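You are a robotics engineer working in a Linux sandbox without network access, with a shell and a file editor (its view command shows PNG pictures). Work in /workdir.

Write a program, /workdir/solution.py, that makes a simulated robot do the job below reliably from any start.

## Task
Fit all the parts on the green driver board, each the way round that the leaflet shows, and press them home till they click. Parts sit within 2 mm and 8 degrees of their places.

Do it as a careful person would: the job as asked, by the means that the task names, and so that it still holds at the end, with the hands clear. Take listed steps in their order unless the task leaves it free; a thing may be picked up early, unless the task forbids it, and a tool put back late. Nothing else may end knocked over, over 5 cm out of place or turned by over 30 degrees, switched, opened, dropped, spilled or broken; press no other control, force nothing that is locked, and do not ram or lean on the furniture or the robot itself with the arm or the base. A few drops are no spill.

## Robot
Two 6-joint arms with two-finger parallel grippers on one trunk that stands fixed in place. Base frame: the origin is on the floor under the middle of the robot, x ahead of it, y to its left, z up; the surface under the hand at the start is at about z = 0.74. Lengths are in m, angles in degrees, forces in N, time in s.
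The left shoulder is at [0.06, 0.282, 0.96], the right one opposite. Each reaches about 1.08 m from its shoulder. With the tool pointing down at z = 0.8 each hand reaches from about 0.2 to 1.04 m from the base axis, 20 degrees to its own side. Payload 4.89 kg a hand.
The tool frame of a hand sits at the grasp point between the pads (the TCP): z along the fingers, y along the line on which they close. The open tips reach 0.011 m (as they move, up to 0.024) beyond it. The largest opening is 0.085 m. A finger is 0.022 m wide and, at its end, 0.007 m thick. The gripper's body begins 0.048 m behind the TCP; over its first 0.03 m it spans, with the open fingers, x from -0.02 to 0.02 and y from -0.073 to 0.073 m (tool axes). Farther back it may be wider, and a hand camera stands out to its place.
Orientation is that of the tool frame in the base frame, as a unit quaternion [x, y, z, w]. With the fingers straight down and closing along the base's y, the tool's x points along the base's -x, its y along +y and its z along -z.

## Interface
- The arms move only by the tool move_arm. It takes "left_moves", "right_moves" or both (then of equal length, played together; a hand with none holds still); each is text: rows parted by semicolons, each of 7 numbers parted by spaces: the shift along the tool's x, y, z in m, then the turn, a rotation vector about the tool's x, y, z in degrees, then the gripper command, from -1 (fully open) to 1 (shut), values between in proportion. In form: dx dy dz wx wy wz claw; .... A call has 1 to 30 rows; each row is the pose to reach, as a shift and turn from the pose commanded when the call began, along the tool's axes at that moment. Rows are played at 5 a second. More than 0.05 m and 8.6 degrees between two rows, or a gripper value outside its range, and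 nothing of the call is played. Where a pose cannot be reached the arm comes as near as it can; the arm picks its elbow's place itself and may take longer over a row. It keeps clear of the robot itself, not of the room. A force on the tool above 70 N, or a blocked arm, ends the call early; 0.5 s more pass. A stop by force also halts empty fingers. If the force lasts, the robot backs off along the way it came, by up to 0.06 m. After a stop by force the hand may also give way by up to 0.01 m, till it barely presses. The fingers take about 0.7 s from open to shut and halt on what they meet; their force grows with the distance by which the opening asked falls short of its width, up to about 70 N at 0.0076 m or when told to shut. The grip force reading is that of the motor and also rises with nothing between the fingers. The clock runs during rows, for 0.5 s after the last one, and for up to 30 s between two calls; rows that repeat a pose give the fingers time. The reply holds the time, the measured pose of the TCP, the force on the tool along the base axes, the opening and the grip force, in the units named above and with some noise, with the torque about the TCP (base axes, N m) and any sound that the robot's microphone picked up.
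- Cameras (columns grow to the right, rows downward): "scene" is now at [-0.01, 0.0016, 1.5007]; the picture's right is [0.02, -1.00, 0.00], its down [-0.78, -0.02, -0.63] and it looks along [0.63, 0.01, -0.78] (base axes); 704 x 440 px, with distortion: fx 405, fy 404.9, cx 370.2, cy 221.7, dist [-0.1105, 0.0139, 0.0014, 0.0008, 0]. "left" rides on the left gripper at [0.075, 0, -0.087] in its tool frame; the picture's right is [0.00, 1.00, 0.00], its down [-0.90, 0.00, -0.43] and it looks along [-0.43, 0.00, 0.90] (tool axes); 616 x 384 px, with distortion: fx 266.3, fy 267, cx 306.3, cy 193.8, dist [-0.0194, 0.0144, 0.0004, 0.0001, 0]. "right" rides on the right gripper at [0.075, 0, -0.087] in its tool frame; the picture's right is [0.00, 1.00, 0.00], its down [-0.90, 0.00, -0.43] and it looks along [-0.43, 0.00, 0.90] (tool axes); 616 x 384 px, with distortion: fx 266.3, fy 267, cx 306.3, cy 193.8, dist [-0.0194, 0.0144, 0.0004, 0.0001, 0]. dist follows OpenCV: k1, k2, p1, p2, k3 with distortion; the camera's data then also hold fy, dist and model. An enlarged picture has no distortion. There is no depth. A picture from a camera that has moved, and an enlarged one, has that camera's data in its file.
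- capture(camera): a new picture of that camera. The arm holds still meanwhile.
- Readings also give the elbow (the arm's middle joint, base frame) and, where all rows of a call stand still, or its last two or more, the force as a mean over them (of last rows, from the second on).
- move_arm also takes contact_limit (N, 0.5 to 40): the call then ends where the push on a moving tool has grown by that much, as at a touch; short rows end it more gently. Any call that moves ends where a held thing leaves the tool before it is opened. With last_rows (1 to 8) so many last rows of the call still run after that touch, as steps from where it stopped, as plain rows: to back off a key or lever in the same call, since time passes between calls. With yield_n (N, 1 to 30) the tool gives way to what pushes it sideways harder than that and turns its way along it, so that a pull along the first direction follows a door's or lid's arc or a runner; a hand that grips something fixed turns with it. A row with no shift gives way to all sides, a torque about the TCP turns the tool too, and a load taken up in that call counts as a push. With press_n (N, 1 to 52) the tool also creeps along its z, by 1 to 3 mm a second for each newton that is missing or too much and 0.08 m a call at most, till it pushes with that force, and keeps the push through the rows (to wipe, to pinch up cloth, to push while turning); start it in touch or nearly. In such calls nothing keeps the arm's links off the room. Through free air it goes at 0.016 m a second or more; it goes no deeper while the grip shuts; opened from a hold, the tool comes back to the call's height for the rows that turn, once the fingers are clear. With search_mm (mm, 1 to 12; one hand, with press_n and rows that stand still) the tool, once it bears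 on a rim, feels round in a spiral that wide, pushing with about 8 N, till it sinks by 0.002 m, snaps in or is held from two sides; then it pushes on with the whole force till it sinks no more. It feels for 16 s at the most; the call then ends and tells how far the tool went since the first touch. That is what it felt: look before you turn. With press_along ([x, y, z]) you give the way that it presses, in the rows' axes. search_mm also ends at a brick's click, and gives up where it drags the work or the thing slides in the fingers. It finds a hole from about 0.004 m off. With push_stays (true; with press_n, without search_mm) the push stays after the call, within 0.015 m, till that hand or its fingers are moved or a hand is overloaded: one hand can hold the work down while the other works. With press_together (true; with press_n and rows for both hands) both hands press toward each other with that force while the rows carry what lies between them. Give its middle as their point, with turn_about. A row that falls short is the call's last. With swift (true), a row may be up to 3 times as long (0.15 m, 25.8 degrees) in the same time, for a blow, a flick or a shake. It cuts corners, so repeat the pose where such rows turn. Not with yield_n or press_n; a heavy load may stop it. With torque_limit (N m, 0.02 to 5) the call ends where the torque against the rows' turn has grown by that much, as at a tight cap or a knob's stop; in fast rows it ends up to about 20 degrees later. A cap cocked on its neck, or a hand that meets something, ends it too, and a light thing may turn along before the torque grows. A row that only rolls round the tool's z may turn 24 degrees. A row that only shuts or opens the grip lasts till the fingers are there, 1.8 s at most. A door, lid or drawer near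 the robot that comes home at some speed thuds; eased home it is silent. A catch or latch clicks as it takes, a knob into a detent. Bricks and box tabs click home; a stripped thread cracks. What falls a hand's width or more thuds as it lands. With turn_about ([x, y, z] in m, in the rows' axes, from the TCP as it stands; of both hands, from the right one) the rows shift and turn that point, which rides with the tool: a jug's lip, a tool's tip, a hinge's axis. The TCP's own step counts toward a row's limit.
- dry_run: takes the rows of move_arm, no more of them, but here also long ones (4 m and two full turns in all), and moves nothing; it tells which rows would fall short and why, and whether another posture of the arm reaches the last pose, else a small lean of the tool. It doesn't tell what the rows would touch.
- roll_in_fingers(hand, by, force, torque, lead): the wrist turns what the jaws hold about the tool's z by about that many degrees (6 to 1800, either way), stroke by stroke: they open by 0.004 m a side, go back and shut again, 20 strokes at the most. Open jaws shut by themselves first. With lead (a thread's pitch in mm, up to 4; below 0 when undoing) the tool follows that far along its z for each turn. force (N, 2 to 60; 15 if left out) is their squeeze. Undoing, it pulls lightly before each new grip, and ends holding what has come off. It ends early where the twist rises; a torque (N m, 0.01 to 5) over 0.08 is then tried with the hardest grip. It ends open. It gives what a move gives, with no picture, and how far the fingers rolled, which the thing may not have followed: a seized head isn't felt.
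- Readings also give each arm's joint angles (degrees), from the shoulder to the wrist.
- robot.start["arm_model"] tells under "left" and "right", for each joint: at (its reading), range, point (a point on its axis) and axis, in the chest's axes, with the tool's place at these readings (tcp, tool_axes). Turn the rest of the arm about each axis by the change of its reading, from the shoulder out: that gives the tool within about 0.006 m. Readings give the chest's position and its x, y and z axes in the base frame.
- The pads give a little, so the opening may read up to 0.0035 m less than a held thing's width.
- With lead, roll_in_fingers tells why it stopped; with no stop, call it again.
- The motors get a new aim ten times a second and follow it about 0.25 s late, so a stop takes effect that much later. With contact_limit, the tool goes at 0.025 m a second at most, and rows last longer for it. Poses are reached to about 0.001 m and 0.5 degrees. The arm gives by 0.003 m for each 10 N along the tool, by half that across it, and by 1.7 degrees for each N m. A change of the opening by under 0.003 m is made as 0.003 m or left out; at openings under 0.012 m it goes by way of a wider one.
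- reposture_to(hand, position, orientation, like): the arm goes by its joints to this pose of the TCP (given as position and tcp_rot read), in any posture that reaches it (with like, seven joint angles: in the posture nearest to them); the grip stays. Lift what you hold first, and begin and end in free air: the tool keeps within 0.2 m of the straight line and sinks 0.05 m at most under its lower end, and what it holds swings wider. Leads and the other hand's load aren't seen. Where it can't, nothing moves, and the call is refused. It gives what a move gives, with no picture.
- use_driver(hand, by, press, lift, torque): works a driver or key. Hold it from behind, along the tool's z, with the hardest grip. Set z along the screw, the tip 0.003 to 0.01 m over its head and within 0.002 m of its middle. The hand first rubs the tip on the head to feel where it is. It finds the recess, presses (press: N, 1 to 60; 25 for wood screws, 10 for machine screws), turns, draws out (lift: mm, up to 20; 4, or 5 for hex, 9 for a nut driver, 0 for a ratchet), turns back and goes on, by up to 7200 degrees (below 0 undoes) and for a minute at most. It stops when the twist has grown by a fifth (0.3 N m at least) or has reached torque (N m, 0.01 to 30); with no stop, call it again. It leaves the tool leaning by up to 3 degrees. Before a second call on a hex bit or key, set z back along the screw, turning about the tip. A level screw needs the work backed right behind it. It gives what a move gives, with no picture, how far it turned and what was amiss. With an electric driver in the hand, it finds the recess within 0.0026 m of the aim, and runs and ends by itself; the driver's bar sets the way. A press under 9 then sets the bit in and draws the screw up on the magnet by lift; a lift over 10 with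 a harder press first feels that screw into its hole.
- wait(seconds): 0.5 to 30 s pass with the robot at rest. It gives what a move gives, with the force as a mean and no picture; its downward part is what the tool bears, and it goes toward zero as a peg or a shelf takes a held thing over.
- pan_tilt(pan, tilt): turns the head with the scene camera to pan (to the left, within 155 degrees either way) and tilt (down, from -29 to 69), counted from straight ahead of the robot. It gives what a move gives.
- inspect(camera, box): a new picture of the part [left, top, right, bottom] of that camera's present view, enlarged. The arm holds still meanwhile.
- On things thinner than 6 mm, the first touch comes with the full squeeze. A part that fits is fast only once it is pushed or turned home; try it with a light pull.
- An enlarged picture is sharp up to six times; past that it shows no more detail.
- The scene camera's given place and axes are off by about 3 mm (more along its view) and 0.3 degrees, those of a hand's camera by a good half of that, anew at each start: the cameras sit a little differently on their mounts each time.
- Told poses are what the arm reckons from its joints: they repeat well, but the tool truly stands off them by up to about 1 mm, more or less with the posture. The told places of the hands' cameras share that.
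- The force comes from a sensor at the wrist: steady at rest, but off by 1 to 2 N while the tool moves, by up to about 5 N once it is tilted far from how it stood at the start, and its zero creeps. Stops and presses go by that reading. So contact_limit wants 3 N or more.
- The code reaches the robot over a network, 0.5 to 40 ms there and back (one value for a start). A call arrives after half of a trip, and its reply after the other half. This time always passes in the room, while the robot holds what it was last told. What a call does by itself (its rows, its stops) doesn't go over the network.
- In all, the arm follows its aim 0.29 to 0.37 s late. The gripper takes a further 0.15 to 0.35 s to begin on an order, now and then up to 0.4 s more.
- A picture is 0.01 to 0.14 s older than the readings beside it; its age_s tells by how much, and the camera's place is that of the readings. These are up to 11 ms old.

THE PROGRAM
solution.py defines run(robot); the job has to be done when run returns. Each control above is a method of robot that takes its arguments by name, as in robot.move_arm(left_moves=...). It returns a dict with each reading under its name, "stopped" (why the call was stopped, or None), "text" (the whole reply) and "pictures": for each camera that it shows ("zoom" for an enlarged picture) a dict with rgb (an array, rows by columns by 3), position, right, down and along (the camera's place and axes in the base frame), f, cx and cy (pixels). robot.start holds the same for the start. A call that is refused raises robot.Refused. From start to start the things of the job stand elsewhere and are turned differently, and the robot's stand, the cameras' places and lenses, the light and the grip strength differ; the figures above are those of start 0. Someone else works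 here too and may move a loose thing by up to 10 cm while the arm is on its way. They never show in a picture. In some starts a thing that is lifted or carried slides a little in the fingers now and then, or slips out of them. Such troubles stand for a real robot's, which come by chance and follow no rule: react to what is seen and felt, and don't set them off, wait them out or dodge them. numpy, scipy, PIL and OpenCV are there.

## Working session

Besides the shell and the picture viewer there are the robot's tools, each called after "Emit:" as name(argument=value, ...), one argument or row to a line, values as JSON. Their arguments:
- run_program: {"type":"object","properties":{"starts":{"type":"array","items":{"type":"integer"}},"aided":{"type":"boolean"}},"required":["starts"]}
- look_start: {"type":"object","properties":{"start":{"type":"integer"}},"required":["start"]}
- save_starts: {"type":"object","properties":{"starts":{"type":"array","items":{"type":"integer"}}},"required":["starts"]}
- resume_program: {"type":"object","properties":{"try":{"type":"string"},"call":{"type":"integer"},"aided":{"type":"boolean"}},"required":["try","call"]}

Start 0 reads:
time_s: 0.0
left_position: [0.5727, 0.2878, 1.0369]
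left_tcp_rot: [0.0, 1.0, 0.0, 0.001]
left_wrist_force: [0.1, 0.4, 0.1]
left_wrist_torque: [-0.05, 0.0, -0.01]
left_finger_gap: 0.0851
left_gripper_force: 0.0
left_joint angles: [-0.2, 4.7, 0.0, 100.9, 105.6, 90.0, -0.2]
left_elbow: [0.0941, 0.4128, 1.3838]
right_position: [0.5473, -0.1222, 1.0891]
right_tcp_rot: [0.0, 1.0, 0.001, 0.0]
right_wrist_force: [-0.1, -0.2, -0.1]
right_wrist_torque: [0.02, -0.02, 0.0]
right_finger_gap: 0.0851
right_gripper_force: 0.1
right_joint angles: [17.8, 8.9, 0.0, 88.2, 97.2, 89.9, 17.9]
right_elbow: [0.121, -0.3929, 1.3801]
chest position: [-0.0, 0.0001, 0.9599]
chest axes: [[1.0, 0.0004, 0.0], [-0.0004, 1.0, 0.0], [0.0, 0.0, 1.0]]
head pan, tilt: [1.3, 51.1]
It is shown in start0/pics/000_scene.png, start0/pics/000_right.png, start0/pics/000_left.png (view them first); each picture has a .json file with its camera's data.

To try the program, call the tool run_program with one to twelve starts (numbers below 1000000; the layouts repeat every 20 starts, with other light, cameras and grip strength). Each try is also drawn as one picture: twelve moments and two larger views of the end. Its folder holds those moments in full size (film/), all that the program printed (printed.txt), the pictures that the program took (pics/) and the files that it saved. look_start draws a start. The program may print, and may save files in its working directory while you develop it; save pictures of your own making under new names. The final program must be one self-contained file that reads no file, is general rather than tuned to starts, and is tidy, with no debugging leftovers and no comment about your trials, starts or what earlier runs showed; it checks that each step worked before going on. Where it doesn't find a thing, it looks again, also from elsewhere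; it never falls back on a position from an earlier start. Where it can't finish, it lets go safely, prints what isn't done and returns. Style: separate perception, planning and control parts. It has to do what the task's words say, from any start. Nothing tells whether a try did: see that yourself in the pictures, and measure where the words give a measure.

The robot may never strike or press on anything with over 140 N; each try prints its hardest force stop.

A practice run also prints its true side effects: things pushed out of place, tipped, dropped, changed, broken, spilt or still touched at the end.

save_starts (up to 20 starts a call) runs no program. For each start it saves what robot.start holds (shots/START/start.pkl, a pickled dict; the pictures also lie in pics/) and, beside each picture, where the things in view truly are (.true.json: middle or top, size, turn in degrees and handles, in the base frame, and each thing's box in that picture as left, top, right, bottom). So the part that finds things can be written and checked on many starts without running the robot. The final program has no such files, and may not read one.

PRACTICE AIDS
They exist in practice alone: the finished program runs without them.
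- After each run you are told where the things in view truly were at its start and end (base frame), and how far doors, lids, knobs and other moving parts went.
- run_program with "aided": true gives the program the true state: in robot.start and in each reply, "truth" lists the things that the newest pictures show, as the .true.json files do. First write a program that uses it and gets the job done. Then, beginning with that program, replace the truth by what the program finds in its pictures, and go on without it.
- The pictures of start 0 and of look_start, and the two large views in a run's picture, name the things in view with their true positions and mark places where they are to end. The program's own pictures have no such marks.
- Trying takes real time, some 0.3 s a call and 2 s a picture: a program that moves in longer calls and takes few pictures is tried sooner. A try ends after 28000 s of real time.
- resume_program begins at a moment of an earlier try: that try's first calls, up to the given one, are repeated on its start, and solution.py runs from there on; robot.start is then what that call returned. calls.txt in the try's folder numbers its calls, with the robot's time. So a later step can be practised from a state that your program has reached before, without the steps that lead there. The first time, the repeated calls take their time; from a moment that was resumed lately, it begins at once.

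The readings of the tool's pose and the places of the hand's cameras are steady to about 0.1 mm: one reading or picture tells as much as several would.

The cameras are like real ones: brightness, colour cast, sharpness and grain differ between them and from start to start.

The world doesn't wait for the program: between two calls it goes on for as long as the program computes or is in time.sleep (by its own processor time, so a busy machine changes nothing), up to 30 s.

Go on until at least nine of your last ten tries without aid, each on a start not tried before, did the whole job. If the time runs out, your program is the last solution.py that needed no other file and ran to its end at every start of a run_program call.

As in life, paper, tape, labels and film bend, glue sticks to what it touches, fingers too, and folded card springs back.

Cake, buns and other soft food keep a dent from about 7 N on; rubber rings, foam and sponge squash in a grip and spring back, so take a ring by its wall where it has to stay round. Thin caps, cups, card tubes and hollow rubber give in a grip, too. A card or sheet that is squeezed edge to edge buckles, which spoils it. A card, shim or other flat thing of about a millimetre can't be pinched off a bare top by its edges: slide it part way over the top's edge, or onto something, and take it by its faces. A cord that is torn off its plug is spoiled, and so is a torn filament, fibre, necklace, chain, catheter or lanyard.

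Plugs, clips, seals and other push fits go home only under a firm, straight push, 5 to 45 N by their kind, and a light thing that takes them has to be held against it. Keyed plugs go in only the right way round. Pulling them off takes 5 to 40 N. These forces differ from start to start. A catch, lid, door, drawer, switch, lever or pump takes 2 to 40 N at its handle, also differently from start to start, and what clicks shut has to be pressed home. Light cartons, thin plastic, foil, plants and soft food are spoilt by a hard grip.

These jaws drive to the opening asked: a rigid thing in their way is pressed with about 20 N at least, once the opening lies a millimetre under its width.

```bash
cd /workdir && ls -laR . | head -50 && cat start0/pics/*.json | head -150; nproc; free -g; python3 -V
```

```text
.:
total 16
drwxr-xr-x  4 agent agent 4096 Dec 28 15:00 .
drwxr-xr-x 22 root  root  4096 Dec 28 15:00 ..
drwxr-xr-x  2 agent agent 4096 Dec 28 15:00 pics
drwxr-xr-x  3 agent agent 4096 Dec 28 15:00 start0

./pics:
total 8
drwxr-xr-x 2 agent agent 4096 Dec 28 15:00 .
drwxr-xr-x 4 agent agent 4096 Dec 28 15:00 ..

./start0:
total 12
drwxr-xr-x 3 agent agent 4096 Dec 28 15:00 .
drwxr-xr-x 4 agent agent 4096 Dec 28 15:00 ..
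drwxr-xr-x 2 agent agent 4096 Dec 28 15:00 pics

./start0/pics:
total 1068
drwxr-xr-x 2 agent agent   4096 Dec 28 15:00 .
drwxr-xr-x 3 agent agent   4096 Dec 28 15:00 ..
-rw-r--r-- 1 agent agent    270 Jan  1  1970 000_left.json
-rw-r--r-- 1 agent agent 305069 Jan  1  1970 000_left.png
-rw-r--r-- 1 agent agent    272 Jan  1  1970 000_right.json
-rw-r--r-- 1 agent agent 341412 Jan  1  1970 000_right.png
-rw-r--r-- 1 agent agent    275 Jan  1  1970 000_scene.json
-rw-r--r-- 1 agent agent 419577 Jan  1  1970 000_scene.png
{"position": [0.4976, 0.2871, 1.123], "right": [0.0004, 1.0, 0.0011], "down": [0.9023, -0.0008, 0.431], "along": [0.431, 0.0008, -0.9023], "f": 266.3, "cx": 306.3, "cy": 193.8, "fy": 267.0, "dist": [-0.0194, 0.0144, 0.0004, 0.0001, 0], "model": "radial", "age_s": 0.019}{"position": [0.4714, -0.1224, 1.177], "right": [0.0017, 1.0, 0.002], "down": [0.9026, -0.0024, 0.4304], "along": [0.4304, 0.0012, -0.9026], "f": 266.3, "cx": 306.3, "cy": 193.8, "fy": 267.0, "dist": [-0.0194, 0.0144, 0.0004, 0.0001, 0], "model": "radial", "age_s": 0.043}{"position": [-0.01, 0.0016, 1.5007], "right": [0.0224, -0.9997, 0.0], "down": [-0.7776, -0.0174, -0.6285], "along": [0.6284, 0.0141, -0.7778], "f": 405.0, "cx": 370.2, "cy": 221.7, "fy": 404.9, "dist": [-0.1105, 0.0139, 0.0014, 0.0008, 0], "model": "radial", "age_s": 0.028}2
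               total        used        free      shared  buff/cache   available
Mem:               3           0           3           0           0           3
Swap:              0           0           0
Python 3.13.15
```

View /workdir/start0/pics/000_scene.png

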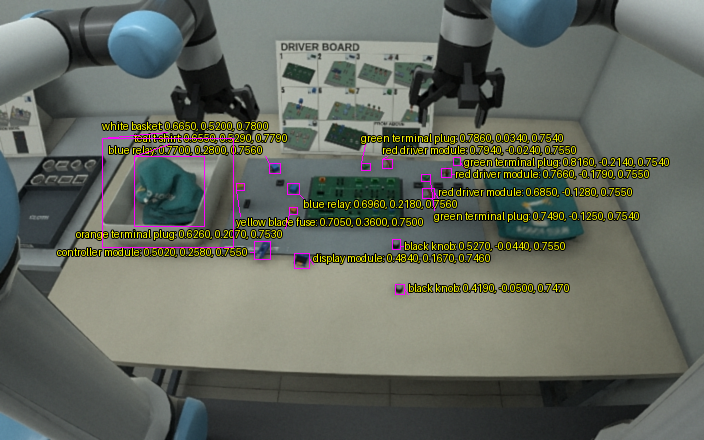

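View /workdir/start0/pics/000_right.png

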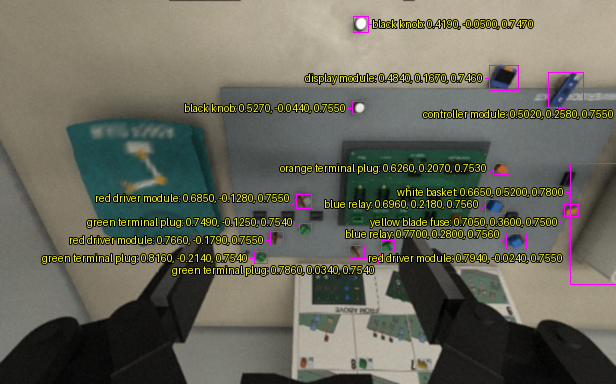

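View /workdir/start0/pics/000_left.png

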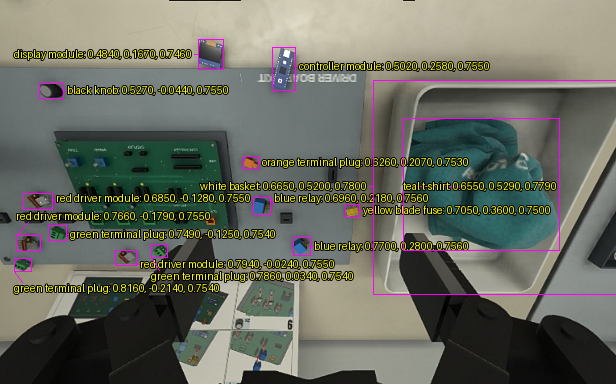

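Emit:
save_starts(
  starts=[0,1,2,3,4,5,6,7,8,9,10,11,12,13,14,15,16,17,18,19],
)

```text
shots/0: start.pkl, pics/000_scene.true.json, pics/000_right.true.json, pics/000_left.true.json
shots/1: start.pkl, pics/000_scene.true.json, pics/000_right.true.json, pics/000_left.true.json
shots/2: start.pkl, pics/000_scene.true.json, pics/000_right.true.json, pics/000_left.true.json
shots/3: start.pkl, pics/000_scene.true.json, pics/000_right.true.json, pics/000_left.true.json
shots/4: start.pkl, pics/000_scene.true.json, pics/000_right.true.json, pics/000_left.true.json
shots/5: start.pkl, pics/000_scene.true.json, pics/000_right.true.json, pics/000_left.true.json
shots/6: start.pkl, pics/000_scene.true.json, pics/000_right.true.json, pics/000_left.true.json
shots/7: start.pkl, pics/000_scene.true.json, pics/000_right.true.json, pics/000_left.true.json
shots/8: start.pkl, pics/000_scene.true.json, pics/000_right.true.json, pics/000_left.true.json
shots/9: start.pkl, pics/000_scene.true.json, pics/000_right.true.json, pics/000_left.true.json
shots/10: start.pkl, pics/000_scene.true.json, pics/000_right.true.json, pics/000_left.true.json
shots/11: start.pkl, pics/000_scene.true.json, pics/000_right.true.json, pics/000_left.true.json
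shots/12: start.pkl, pics/000_scene.true.json, pics/000_right.true.json, pics/000_left.true.json
shots/13: start.pkl, pics/000_scene.true.json, pics/000_right.true.json, pics/000_left.true.json
shots/14: start.pkl, pics/000_scene.true.json, pics/000_right.true.json, pics/000_left.true.json
shots/15: start.pkl, pics/000_scene.true.json, pics/000_right.true.json, pics/000_left.true.json
shots/16: start.pkl, pics/000_scene.true.json, pics/000_right.true.json, pics/000_left.true.json
shots/17: start.pkl, pics/000_scene.true.json, pics/000_right.true.json, pics/000_left.true.json
shots/18: start.pkl, pics/000_scene.true.json, pics/000_right.true.json, pics/000_left.true.json
shots/19: start.pkl, pics/000_scene.true.json, pics/000_right.true.json, pics/000_left.true.json
```

Emit:
look_start(
  start=1,
)

```text
time_s: 0.0
left_position: [0.6691, 0.3714, 1.0164]
left_tcp_rot: [0.0, 1.0, 0.0, 0.0]
left_wrist_force: [0.1, 0.3, 0.1]
left_wrist_torque: [-0.05, 0.02, 0.0]
left_finger_gap: 0.0853
left_gripper_force: 0.1
left_joint angles: [-8.1, 16.4, 0.0, 89.8, 106.2, 90.0, -8.2]
left_elbow: [0.18, 0.4301, 1.3681]
right_position: [0.6607, -0.2307, 1.0784]
right_tcp_rot: [-0.001, 1.0, 0.0, 0.0]
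right_wrist_force: [-0.3, 0.3, -0.2]
right_wrist_torque: [-0.03, -0.03, 0.0]
right_finger_gap: 0.0853
right_gripper_force: 0.2
right_joint angles: [5.2, 17.3, 0.0, 79.4, 96.7, 90.0, 5.2]
right_elbow: [0.1849, -0.402, 1.3663]
chest position: [0.0001, -0.0, 0.9602]
chest axes: [[1.0, 0.0, 0.0], [0.0, 1.0, 0.0], [0.0, 0.0, 1.0]]
pictures: runs/002_start1/pics/000_scene.png, runs/002_start1/pics/000_right.png, runs/002_start1/pics/000_left.png
```

```bash
cd /workdir && ls -R shots/0 runs; cat shots/0/pics/000_scene.true.json; python3 -c "
import pickle
d=pickle.load(open('shots/0/start.pkl','rb'))
for k,v in d.items():
    if k=='pictures':
        for c,p in v.items(): print(c,{a:(b.shape if a=='rgb' else b) for a,b in p.items()})
    else: print(k,v)
"; pip list 2>/dev/null
```

```text
runs:
002_start1

runs/002_start1:
pics

runs/002_start1/pics:
000_left.json
000_left.png
000_right.json
000_right.png
000_scene.json
000_scene.png

shots/0:
pics
start.pkl

shots/0/pics:
000_left.json
000_left.png
000_left.true.json
000_right.json
000_right.png
000_right.true.json
000_scene.json
000_scene.png
000_scene.true.json
{"time_s": 0.0, "things": [{"name": "controller module", "centre": [0.502, 0.258, 0.755], "size": [0.045, 0.018, 0.014], "yaw": -17.0, "tilt": 0, "foot_top_z": [0.748, 0.762], "box": [254, 241, 270, 259]}, {"name": "red driver module", "centre": [0.685, -0.128, 0.755], "size": [0.016, 0.021, 0.022], "yaw": 110.0, "tilt": 106, "foot_top_z": [0.745, 0.766], "box": [422, 188, 434, 198]}, {"name": "red driver module", "centre": [0.794, -0.024, 0.755], "size": [0.016, 0.021, 0.022], "yaw": 119.0, "tilt": 106, "foot_top_z": [0.745, 0.766], "box": [382, 159, 392, 168]}, {"name": "red driver module", "centre": [0.766, -0.179, 0.755], "size": [0.016, 0.021, 0.022], "yaw":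 72.0, "tilt": 106, "foot_top_z": [0.745, 0.766], "box": [441, 168, 451, 177]}, {"name": "display module", "centre": [0.484, 0.167, 0.746], "size": [0.028, 0.028, 0.012], "yaw": -105.0, "tilt": 0, "foot_top_z": [0.74, 0.752], "box": [294, 253, 309, 268]}, {"name": "blue relay", "centre": [0.696, 0.218, 0.756], "size": [0.016, 0.019, 0.024], "yaw": 76.0, "tilt": 90, "foot_top_z": [0.748, 0.764], "box": [287, 183, 299, 194]}, {"name": "blue relay", "centre": [0.77, 0.28, 0.756], "size": [0.016, 0.019, 0.024], "yaw": 128.0, "tilt": 90, "foot_top_z": [0.748, 0.764], "box": [269, 163, 280, 173]}, {"name": "yellow blade fuse", "centre": [0.705, 0.36, 0.75], "size": [0.019, 0.005, 0.019], "yaw": 103.0, "tilt": 87, "foot_top_z": [0.747, 0.753], "box": [236, 183, 244, 190]}, {"name": "green terminal plug", "centre": [0.749, -0.125, 0.754], "size": [0.015, 0.012, 0.02], "yaw": -36.0, "tilt": 90, "foot_top_z": [0.748, 0.76], "box": [421, 174, 430, 181]}, {"name": "green terminal plug", "centre": [0.786, 0.034, 0.754], "size": [0.015, 0.012, 0.02], "yaw": -151.0, "tilt": 90, "foot_top_z": [0.748, 0.76], "box": [361, 163, 370, 170]}, {"name": "green terminal plug", "centre": [0.816, -0.214, 0.754], "size": [0.015, 0.012, 0.02], "yaw": -129.0, "tilt": 90, "foot_top_z": [0.748, 0.76], "box": [453, 157, 460, 165]}, {"name": "orange terminal plug", "centre": [0.626, 0.207, 0.753], "size": [0.01, 0.012, 0.02], "yaw": 66.0, "tilt": 90, "foot_top_z": [0.748, 0.758], "box": [289, 207, 297, 214]}, {"name": "black knob", "centre": [0.527, -0.044, 0.755], "size": [0.017, 0.017, 0.015], "yaw": -117.0, "tilt": 0, "foot_top_z": [0.748, 0.763], "box": [392, 239, 400, 249]}, {"name": "black knob", "centre": [0.419, -0.05, 0.747], "size": [0.017, 0.017, 0.015], "yaw": 174.0, "tilt": 0, "foot_top_z":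 [0.74, 0.755], "box": [395, 284, 404, 294]}, {"name": "teal t-shirt", "centre": [0.655, 0.529, 0.779], "corners": [[0.57, 0.568, 0.754], [0.587, 0.421, 0.748], [0.755, 0.501, 0.75], [0.719, 0.63, 0.752]], "top_z": 0.871, "own_corners": [[0.65, 0.449, 0.746], [0.632, 0.524, 0.745], [0.753, 0.546, 0.745], [0.582, 0.468, 0.747]], "lies_open": 0.17, "neck": [0.708, 0.621, 0.746], "box": [134, 156, 204, 226]}, {"name": "white basket", "centre": [0.665, 0.52, 0.78], "size": [0.3, 0.23, 0.08], "yaw": 0.0, "tilt": 0, "foot_top_z": [0.74, 0.82], "box": [102, 138, 233, 247]}]}stopped None
text time_s: 0.0
left_position: [0.5727, 0.2878, 1.0369]
left_tcp_rot: [0.0, 1.0, 0.0, 0.001]
left_wrist_force: [0.1, 0.4, 0.1]
left_wrist_torque: [-0.05, 0.0, -0.01]
left_finger_gap: 0.0851
left_gripper_force: 0.0
left_joint angles: [-0.2, 4.7, 0.0, 100.9, 105.6, 90.0, -0.2]
left_elbow: [0.0941, 0.4128, 1.3838]
right_position: [0.5473, -0.1222, 1.0891]
right_tcp_rot: [0.0, 1.0, 0.001, 0.0]
right_wrist_force: [-0.1, -0.2, -0.1]
right_wrist_torque: [0.02, -0.02, 0.0]
right_finger_gap: 0.0851
right_gripper_force: 0.1
right_joint angles: [17.8, 8.9, 0.0, 88.2, 97.2, 89.9, 17.9]
right_elbow: [0.121, -0.3929, 1.3801]
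chest position: [-0.0, 0.0001, 0.9599]
chest axes: [[1.0, 0.0004, 0.0], [-0.0004, 1.0, 0.0], [0.0, 0.0, 1.0]]
head pan, tilt: [1.3, 51.1]
time_s 0.0
left_position [0.5727, 0.2878, 1.0369]
left_tcp_rot [0.0, 1.0, 0.0, 0.001]
left_wrist_force [0.1, 0.4, 0.1]
left_wrist_torque [-0.05, 0.0, -0.01]
left_finger_gap 0.0851
left_gripper_force 0.0
left_joint angles [-0.2, 4.7, 0.0, 100.9, 105.6, 90.0, -0.2]
left_elbow [0.0941, 0.4128, 1.3838]
right_position [0.5473, -0.1222, 1.0891]
right_tcp_rot [0.0, 1.0, 0.001, 0.0]
right_wrist_force [-0.1, -0.2, -0.1]
right_wrist_torque [0.02, -0.02, 0.0]
right_finger_gap 0.0851
right_gripper_force 0.1
right_joint angles [17.8, 8.9, 0.0, 88.2, 97.2, 89.9, 17.9]
right_elbow [0.121, -0.3929, 1.3801]
chest position [-0.0, 0.0001, 0.9599]
chest axes [[1.0, 0.0004, 0.0], [-0.0004, 1.0, 0.0], [0.0, 0.0, 1.0]]
head pan, tilt [1.3, 51.1]
scene {'position': array([-0.01  ,  0.0016,  1.5007]), 'right': array([ 0.0224, -0.9997,  0.    ]), 'down': array([-0.7776, -0.0174, -0.6285]), 'along': array([ 0.6284,  0.0141, -0.7778]), 'f': 405.0, 'cx': 370.2, 'cy': 221.7, 'fy': 404.9, 'dist': array([-0.1105,  0.0139,  0.0014,  0.0008,  0.    ]), 'model': 'radial', 'age_s': 0.028, 'rgb': (440, 704, 3)}
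right {'position': array([ 0.4714, -0.1224,  1.177 ]), 'right': array([0.0017, 1.    , 0.002 ]), 'down': array([ 0.9026, -0.0024,  0.4304]), 'along': array([ 0.4304,  0.0012, -0.9026]), 'f': 266.3, 'cx': 306.3, 'cy': 193.8, 'fy': 267.0, 'dist': array([-0.0194,  0.0144,  0.0004,  0.0001,  0.    ]), 'model': 'radial', 'age_s': 0.043, 'rgb': (384, 616, 3)}
left {'position': array([0.4976, 0.2871, 1.123 ]), 'right': array([4.0e-04, 1.0e+00, 1.1e-03]), 'down': array([ 9.023e-01, -8.000e-04,  4.310e-01]), 'along': array([ 4.310e-01,  8.000e-04, -9.023e-01]), 'f': 266.3, 'cx': 306.3, 'cy': 193.8, 'fy': 267.0, 'dist': array([-0.0194,  0.0144,  0.0004,  0.0001,  0.    ]), 'model': 'radial', 'age_s': 0.019, 'rgb': (384, 616, 3)}
arm_model {'left': {'at': [-0.19, 4.65, 0.01, 100.86, 105.56, 89.98, -0.17], 'range': [[-170.0, 170.0], [-95.0, 112.0], [0.0, 0.0], [2.0, 164.0], [-66.0, 273.0], [-170.0, 170.0], [-175.0, 175.0]], 'point': [[0.06, 0.42, 0.0], [0.0604, 0.282, 0.0], [0.0604, 0.282, 0.0], [0.0945, 0.4131, 0.4236], [0.4722, 0.4143, 0.3188], [0.4726, 0.2873, 0.3188], [0.5727, 0.2876, 0.2189]], 'axis': [[0.0, 0.0, -1.0], [-0.0032, 1.0, 0.0], [0.0, 0.0, 0.0], [-0.0032, 1.0, 0.0], [0.0032, -1.0, 0.0], [1.0, 0.0032, 0.0009], [-0.0009, 0.0003, 1.0]], 'slides': [False, False, False, False, False, False, False], 'tcp': [0.5729, 0.2876, 0.0768], 'tool_axes': [[-1.0, -0.0003, -0.0009], [-0.0003, 1.0, -0.0003], [0.0009, -0.0003, -1.0]]}, 'right': {'at': [17.82, 8.9, 0.0, 88.24, 97.18, 89.94, 17.87], 'range': [[-170.0, 170.0], [-95.0, 112.0], [0.0, 0.0], [2.0, 164.0], [-66.0, 273.0], [-170.0, 170.0], [-175.0, 175.0]], 'point': [[0.06, -0.42, 0.0], [0.0178, -0.2886, 0.0], [0.0178, -0.2886, 0.0], [0.1204, -0.3932, 0.4199], [0.4907, -0.2742, 0.3712], [0.4518, -0.1533, 0.3712], [0.5471, -0.1225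, 0.2712]], 'axis': [[0.0, 0.0, 1.0], [-0.3061, 0.952, 0.0], [0.0, 0.0, 0.0], [-0.3061, 0.952, 0.0], [0.3061, -0.952, 0.0], [-0.952, -0.3061, -0.0007], [0.0004, 0.0011, -1.0]], 'slides': [False, False, False, False, False, False, False], 'tcp': [0.5471, -0.1224, 0.1292], 'tool_axes': [[-1.0, 0.0007, -0.0004], [0.0007, 1.0, 0.0011], [0.0004, 0.0011, -1.0]]}}
```

View /workdir/runs/002_start1/pics/000_scene.png

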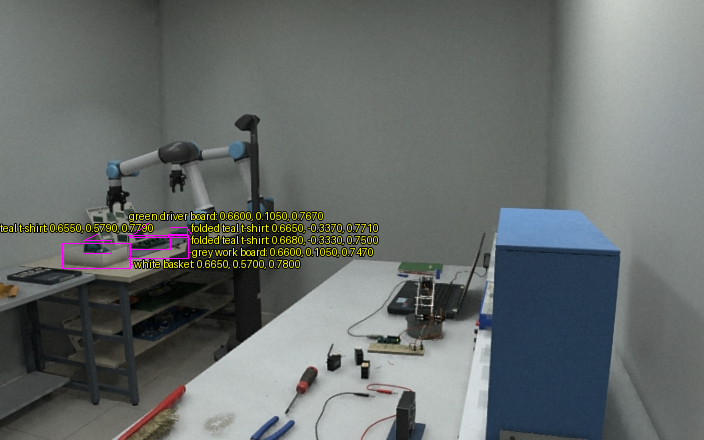

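```bash
cd /workdir && mkdir -p tmp && python3 -c "
import pickle,cv2,numpy as np,json
for cam in ['scene','left','right']:
  for b in range(2):
    ims=[]
    for s in range(b*10,b*10+10):
        d=pickle.load(open(f'shots/{s}/start.pkl','rb'))
        im=d['pictures'][cam]['rgb'][:,:,::-1].copy() if cam in d['pictures'] else np.zeros((10,10,3),np.uint8)
        sh=im.shape
        im=cv2.resize(im,(616,384))
        cv2.putText(im,f'{s} {sh}',(5,20),0,0.7,(0,255,255),2)
        ims.append(im)
    ims+= [ims[0]*0]*2
    cv2.imwrite(f'tmp/{cam}{b}.png',np.vstack([np.hstack(ims[i*3:i*3+3]) for i in range(4)]))
for s in range(20):
    d=pickle.load(open(f'shots/{s}/start.pkl','rb'))
    print(s,d['left_position'],d['right_position'],d['chest position'],d.get('head pan, tilt'),[ (c,p['rgb'].shape,p['f'],p['model'],np.round(p['position'],2).tolist()) for c,p in d['pictures'].items()])
"
```

```text
0 [0.5727, 0.2878, 1.0369] [0.5473, -0.1222, 1.0891] [-0.0, 0.0001, 0.9599] [1.3, 51.1] [('scene', (440, 704, 3), 405.0, 'radial', [-0.01, 0.0, 1.5]), ('right', (384, 616, 3), 266.3, 'radial', [0.47, -0.12, 1.18]), ('left', (384, 616, 3), 266.3, 'radial', [0.5, 0.29, 1.12])]
1 [0.6691, 0.3714, 1.0164] [0.6607, -0.2307, 1.0784] [0.0001, -0.0, 0.9602] None [('scene', (440, 704, 3), 507.2, 'radial', [-1.6, 2.83, 1.41]), ('right', (384, 616, 3), 266.3, 'radial', [0.59, -0.23, 1.17]), ('left', (384, 616, 3), 266.3, 'radial', [0.6, 0.37, 1.1])]
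2 [0.6262, 0.277, 1.0558] [0.5535, -0.2367, 1.0888] [0.0001, -0.0001, 0.9599] [4.3, 48.3] [('scene', (440, 704, 3), 421.5, 'radial', [-0.01, 0.01, 1.5]), ('right', (384, 616, 3), 266.3, 'radial', [0.48, -0.24, 1.18]), ('left', (384, 616, 3), 266.3, 'radial', [0.55, 0.28, 1.14])]
3 [0.5922, 0.2948, 1.0863] [0.5192, -0.2114, 1.0312] [-0.0, -0.0001, 0.9599] None [('scene', (440, 704, 3), 445.6, 'radial', [-1.42, 2.83, 1.75]), ('right', (384, 616, 3), 266.3, 'radial', [0.44, -0.21, 1.12]), ('left', (384, 616, 3), 266.3, 'radial', [0.52, 0.3, 1.17])]
4 [0.5697, 0.353, 1.0299] [0.5423, -0.1426, 1.069] [0.0, 0.0001, 0.96] None [('scene', (440, 704, 3), 437.3, 'radial', [-1.26, 2.69, 1.9]), ('right', (384, 616, 3), 266.3, 'radial', [0.47, -0.14, 1.16]), ('left', (384, 616, 3), 266.3, 'radial', [0.49, 0.35, 1.12])]
5 [0.6506, 0.258, 0.9957] [0.6376, -0.3124, 1.0549] [0.0002, 0.0, 0.9602] None [('scene', (440, 704, 3), 452.6, 'radial', [-1.43, 2.72, 1.75]), ('right', (384, 616, 3), 266.3, 'radial', [0.56, -0.31, 1.14]), ('left', (384, 616, 3), 266.3, 'radial', [0.58, 0.26, 1.08])]
6 [0.5776, 0.2267, 0.9995] [0.6661, -0.3569, 0.9907] [-0.0001, -0.0002, 0.9601] [6.2, 48.2] [('scene', (440, 704, 3), 351.9, 'radial', [-0.01, 0.01, 1.5]), ('right', (384, 616, 3), 266.3, 'radial', [0.59, -0.36, 1.08]), ('left', (384, 616, 3), 266.3, 'radial', [0.5, 0.23, 1.09])]
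7 [0.6756, 0.4328, 1.0806] [0.5278, -0.1884, 1.0736] [-0.0002, 0.0, 0.9601] None [('scene', (440, 704, 3), 407.5, 'radial', [-1.16, 2.67, 2.26]), ('right', (384, 616, 3), 266.3, 'radial', [0.45, -0.19, 1.16]), ('left', (384, 616, 3), 266.3, 'radial', [0.6, 0.43, 1.17])]
8 [0.6094, 0.3824, 1.0985] [0.544, -0.1344, 0.9913] [-0.0002, -0.0002, 0.9601] None [('scene', (440, 704, 3), 357.6, 'radial', [-0.69, 2.87, 2.13]), ('right', (384, 616, 3), 266.3, 'radial', [0.47, -0.13, 1.08]), ('left', (384, 616, 3), 266.3, 'radial', [0.53, 0.38, 1.18])]
9 [0.6429, 0.2056, 1.0309] [0.5152, -0.2203, 1.0921] [0.0001, -0.0, 0.96] None [('scene', (440, 704, 3), 442.6, 'radial', [-1.33, 2.64, 1.84]), ('right', (384, 616, 3), 266.3, 'radial', [0.44, -0.22, 1.18]), ('left', (384, 616, 3), 266.3, 'radial', [0.57, 0.21, 1.12])]
10 [0.5724, 0.1858, 1.0407] [0.6072, -0.2485, 1.0231] [0.0001, 0.0001, 0.9599] None [('scene', (440, 704, 3), 402.9, 'radial', [-1.32, 2.5, 2.1]), ('right', (384, 616, 3), 266.3, 'radial', [0.53, -0.25, 1.11]), ('left', (384, 616, 3), 266.3, 'radial', [0.5, 0.18, 1.13])]
11 [0.5109, 0.2311, 1.0735] [0.6395, -0.1588, 1.004] [-0.0001, 0.0001, 0.9599] [2.9, 47.3] [('scene', (440, 704, 3), 399.5, 'radial', [-0.01, 0.0, 1.51]), ('right', (384, 616, 3), 266.3, 'radial', [0.57, -0.16, 1.09]), ('left', (384, 616, 3), 266.3, 'radial', [0.44, 0.23, 1.16])]
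12 [0.49, 0.3715, 1.0123] [0.5328, -0.1733, 1.0069] [0.0001, -0.0002, 0.96] None [('scene', (440, 704, 3), 433.6, 'radial', [-1.37, 2.7, 2.1]), ('right', (384, 616, 3), 266.3, 'radial', [0.46, -0.17, 1.09]), ('left', (384, 616, 3), 266.3, 'radial', [0.42, 0.37, 1.1])]
13 [0.5716, 0.1591, 1.0945] [0.6344, -0.3661, 1.0816] [0.0001, 0.0001, 0.9599] None [('scene', (440, 704, 3), 355.7, 'radial', [-1.47, 2.47, 2.17]), ('right', (384, 616, 3), 266.3, 'radial', [0.56, -0.37, 1.17]), ('left', (384, 616, 3), 266.3, 'radial', [0.5, 0.16, 1.18])]
14 [0.5349, 0.1673, 1.0658] [0.5166, -0.2183, 1.0275] [-0.0, 0.0, 0.9599] [5.5, 51.4] [('scene', (440, 704, 3), 398.5, 'radial', [-0.01, 0.01, 1.5]), ('right', (384, 616, 3), 266.3, 'radial', [0.44, -0.22, 1.12]), ('left', (384, 616, 3), 266.3, 'radial', [0.46, 0.17, 1.15])]
15 [0.5356, 0.1646, 1.0517] [0.5633, -0.2452, 1.0375] [-0.0001, -0.0, 0.9599] None [('scene', (440, 704, 3), 424.5, 'radial', [-1.31, 2.76, 1.81]), ('right', (384, 616, 3), 266.3, 'radial', [0.49, -0.25, 1.13]), ('left', (384, 616, 3), 266.3, 'radial', [0.46, 0.17, 1.14])]
16 [0.6817, 0.1946, 0.9923] [0.6324, -0.2581, 1.0595] [-0.0001, 0.0002, 0.9601] None [('scene', (440, 704, 3), 459.8, 'radial', [-1.4, 2.66, 1.77]), ('right', (384, 616, 3), 266.3, 'radial', [0.56, -0.26, 1.15]), ('left', (384, 616, 3), 266.3, 'radial', [0.61, 0.2, 1.08])]
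17 [0.5462, 0.1272, 1.0077] [0.5508, -0.3255, 1.0019] [-0.0, 0.0, 0.96] None [('scene', (440, 704, 3), 381.1, 'radial', [-1.08, 2.68, 2.08]), ('right', (384, 616, 3), 266.3, 'radial', [0.48, -0.33, 1.09]), ('left', (384, 616, 3), 266.3, 'radial', [0.47, 0.13, 1.09])]
18 [0.6044, 0.1987, 1.0955] [0.6534, -0.3357, 1.0995] [-0.0001, 0.0001, 0.9599] None [('scene', (440, 704, 3), 400.8, 'radial', [-1.28, 2.76, 1.87]), ('right', (384, 616, 3), 266.3, 'radial', [0.58, -0.34, 1.19]), ('left', (384, 616, 3), 266.3, 'radial', [0.53, 0.2, 1.18])]
19 [0.4964, 0.261, 1.0962] [0.5344, -0.1695, 1.0861] [-0.0001, 0.0001, 0.9598] None [('scene', (440, 704, 3), 356.7, 'radial', [-0.81, 2.78, 2.18]), ('right', (384, 616, 3), 266.3, 'radial', [0.46, -0.17, 1.17]), ('left', (384, 616, 3), 266.3, 'radial', [0.42, 0.26, 1.18])]
```

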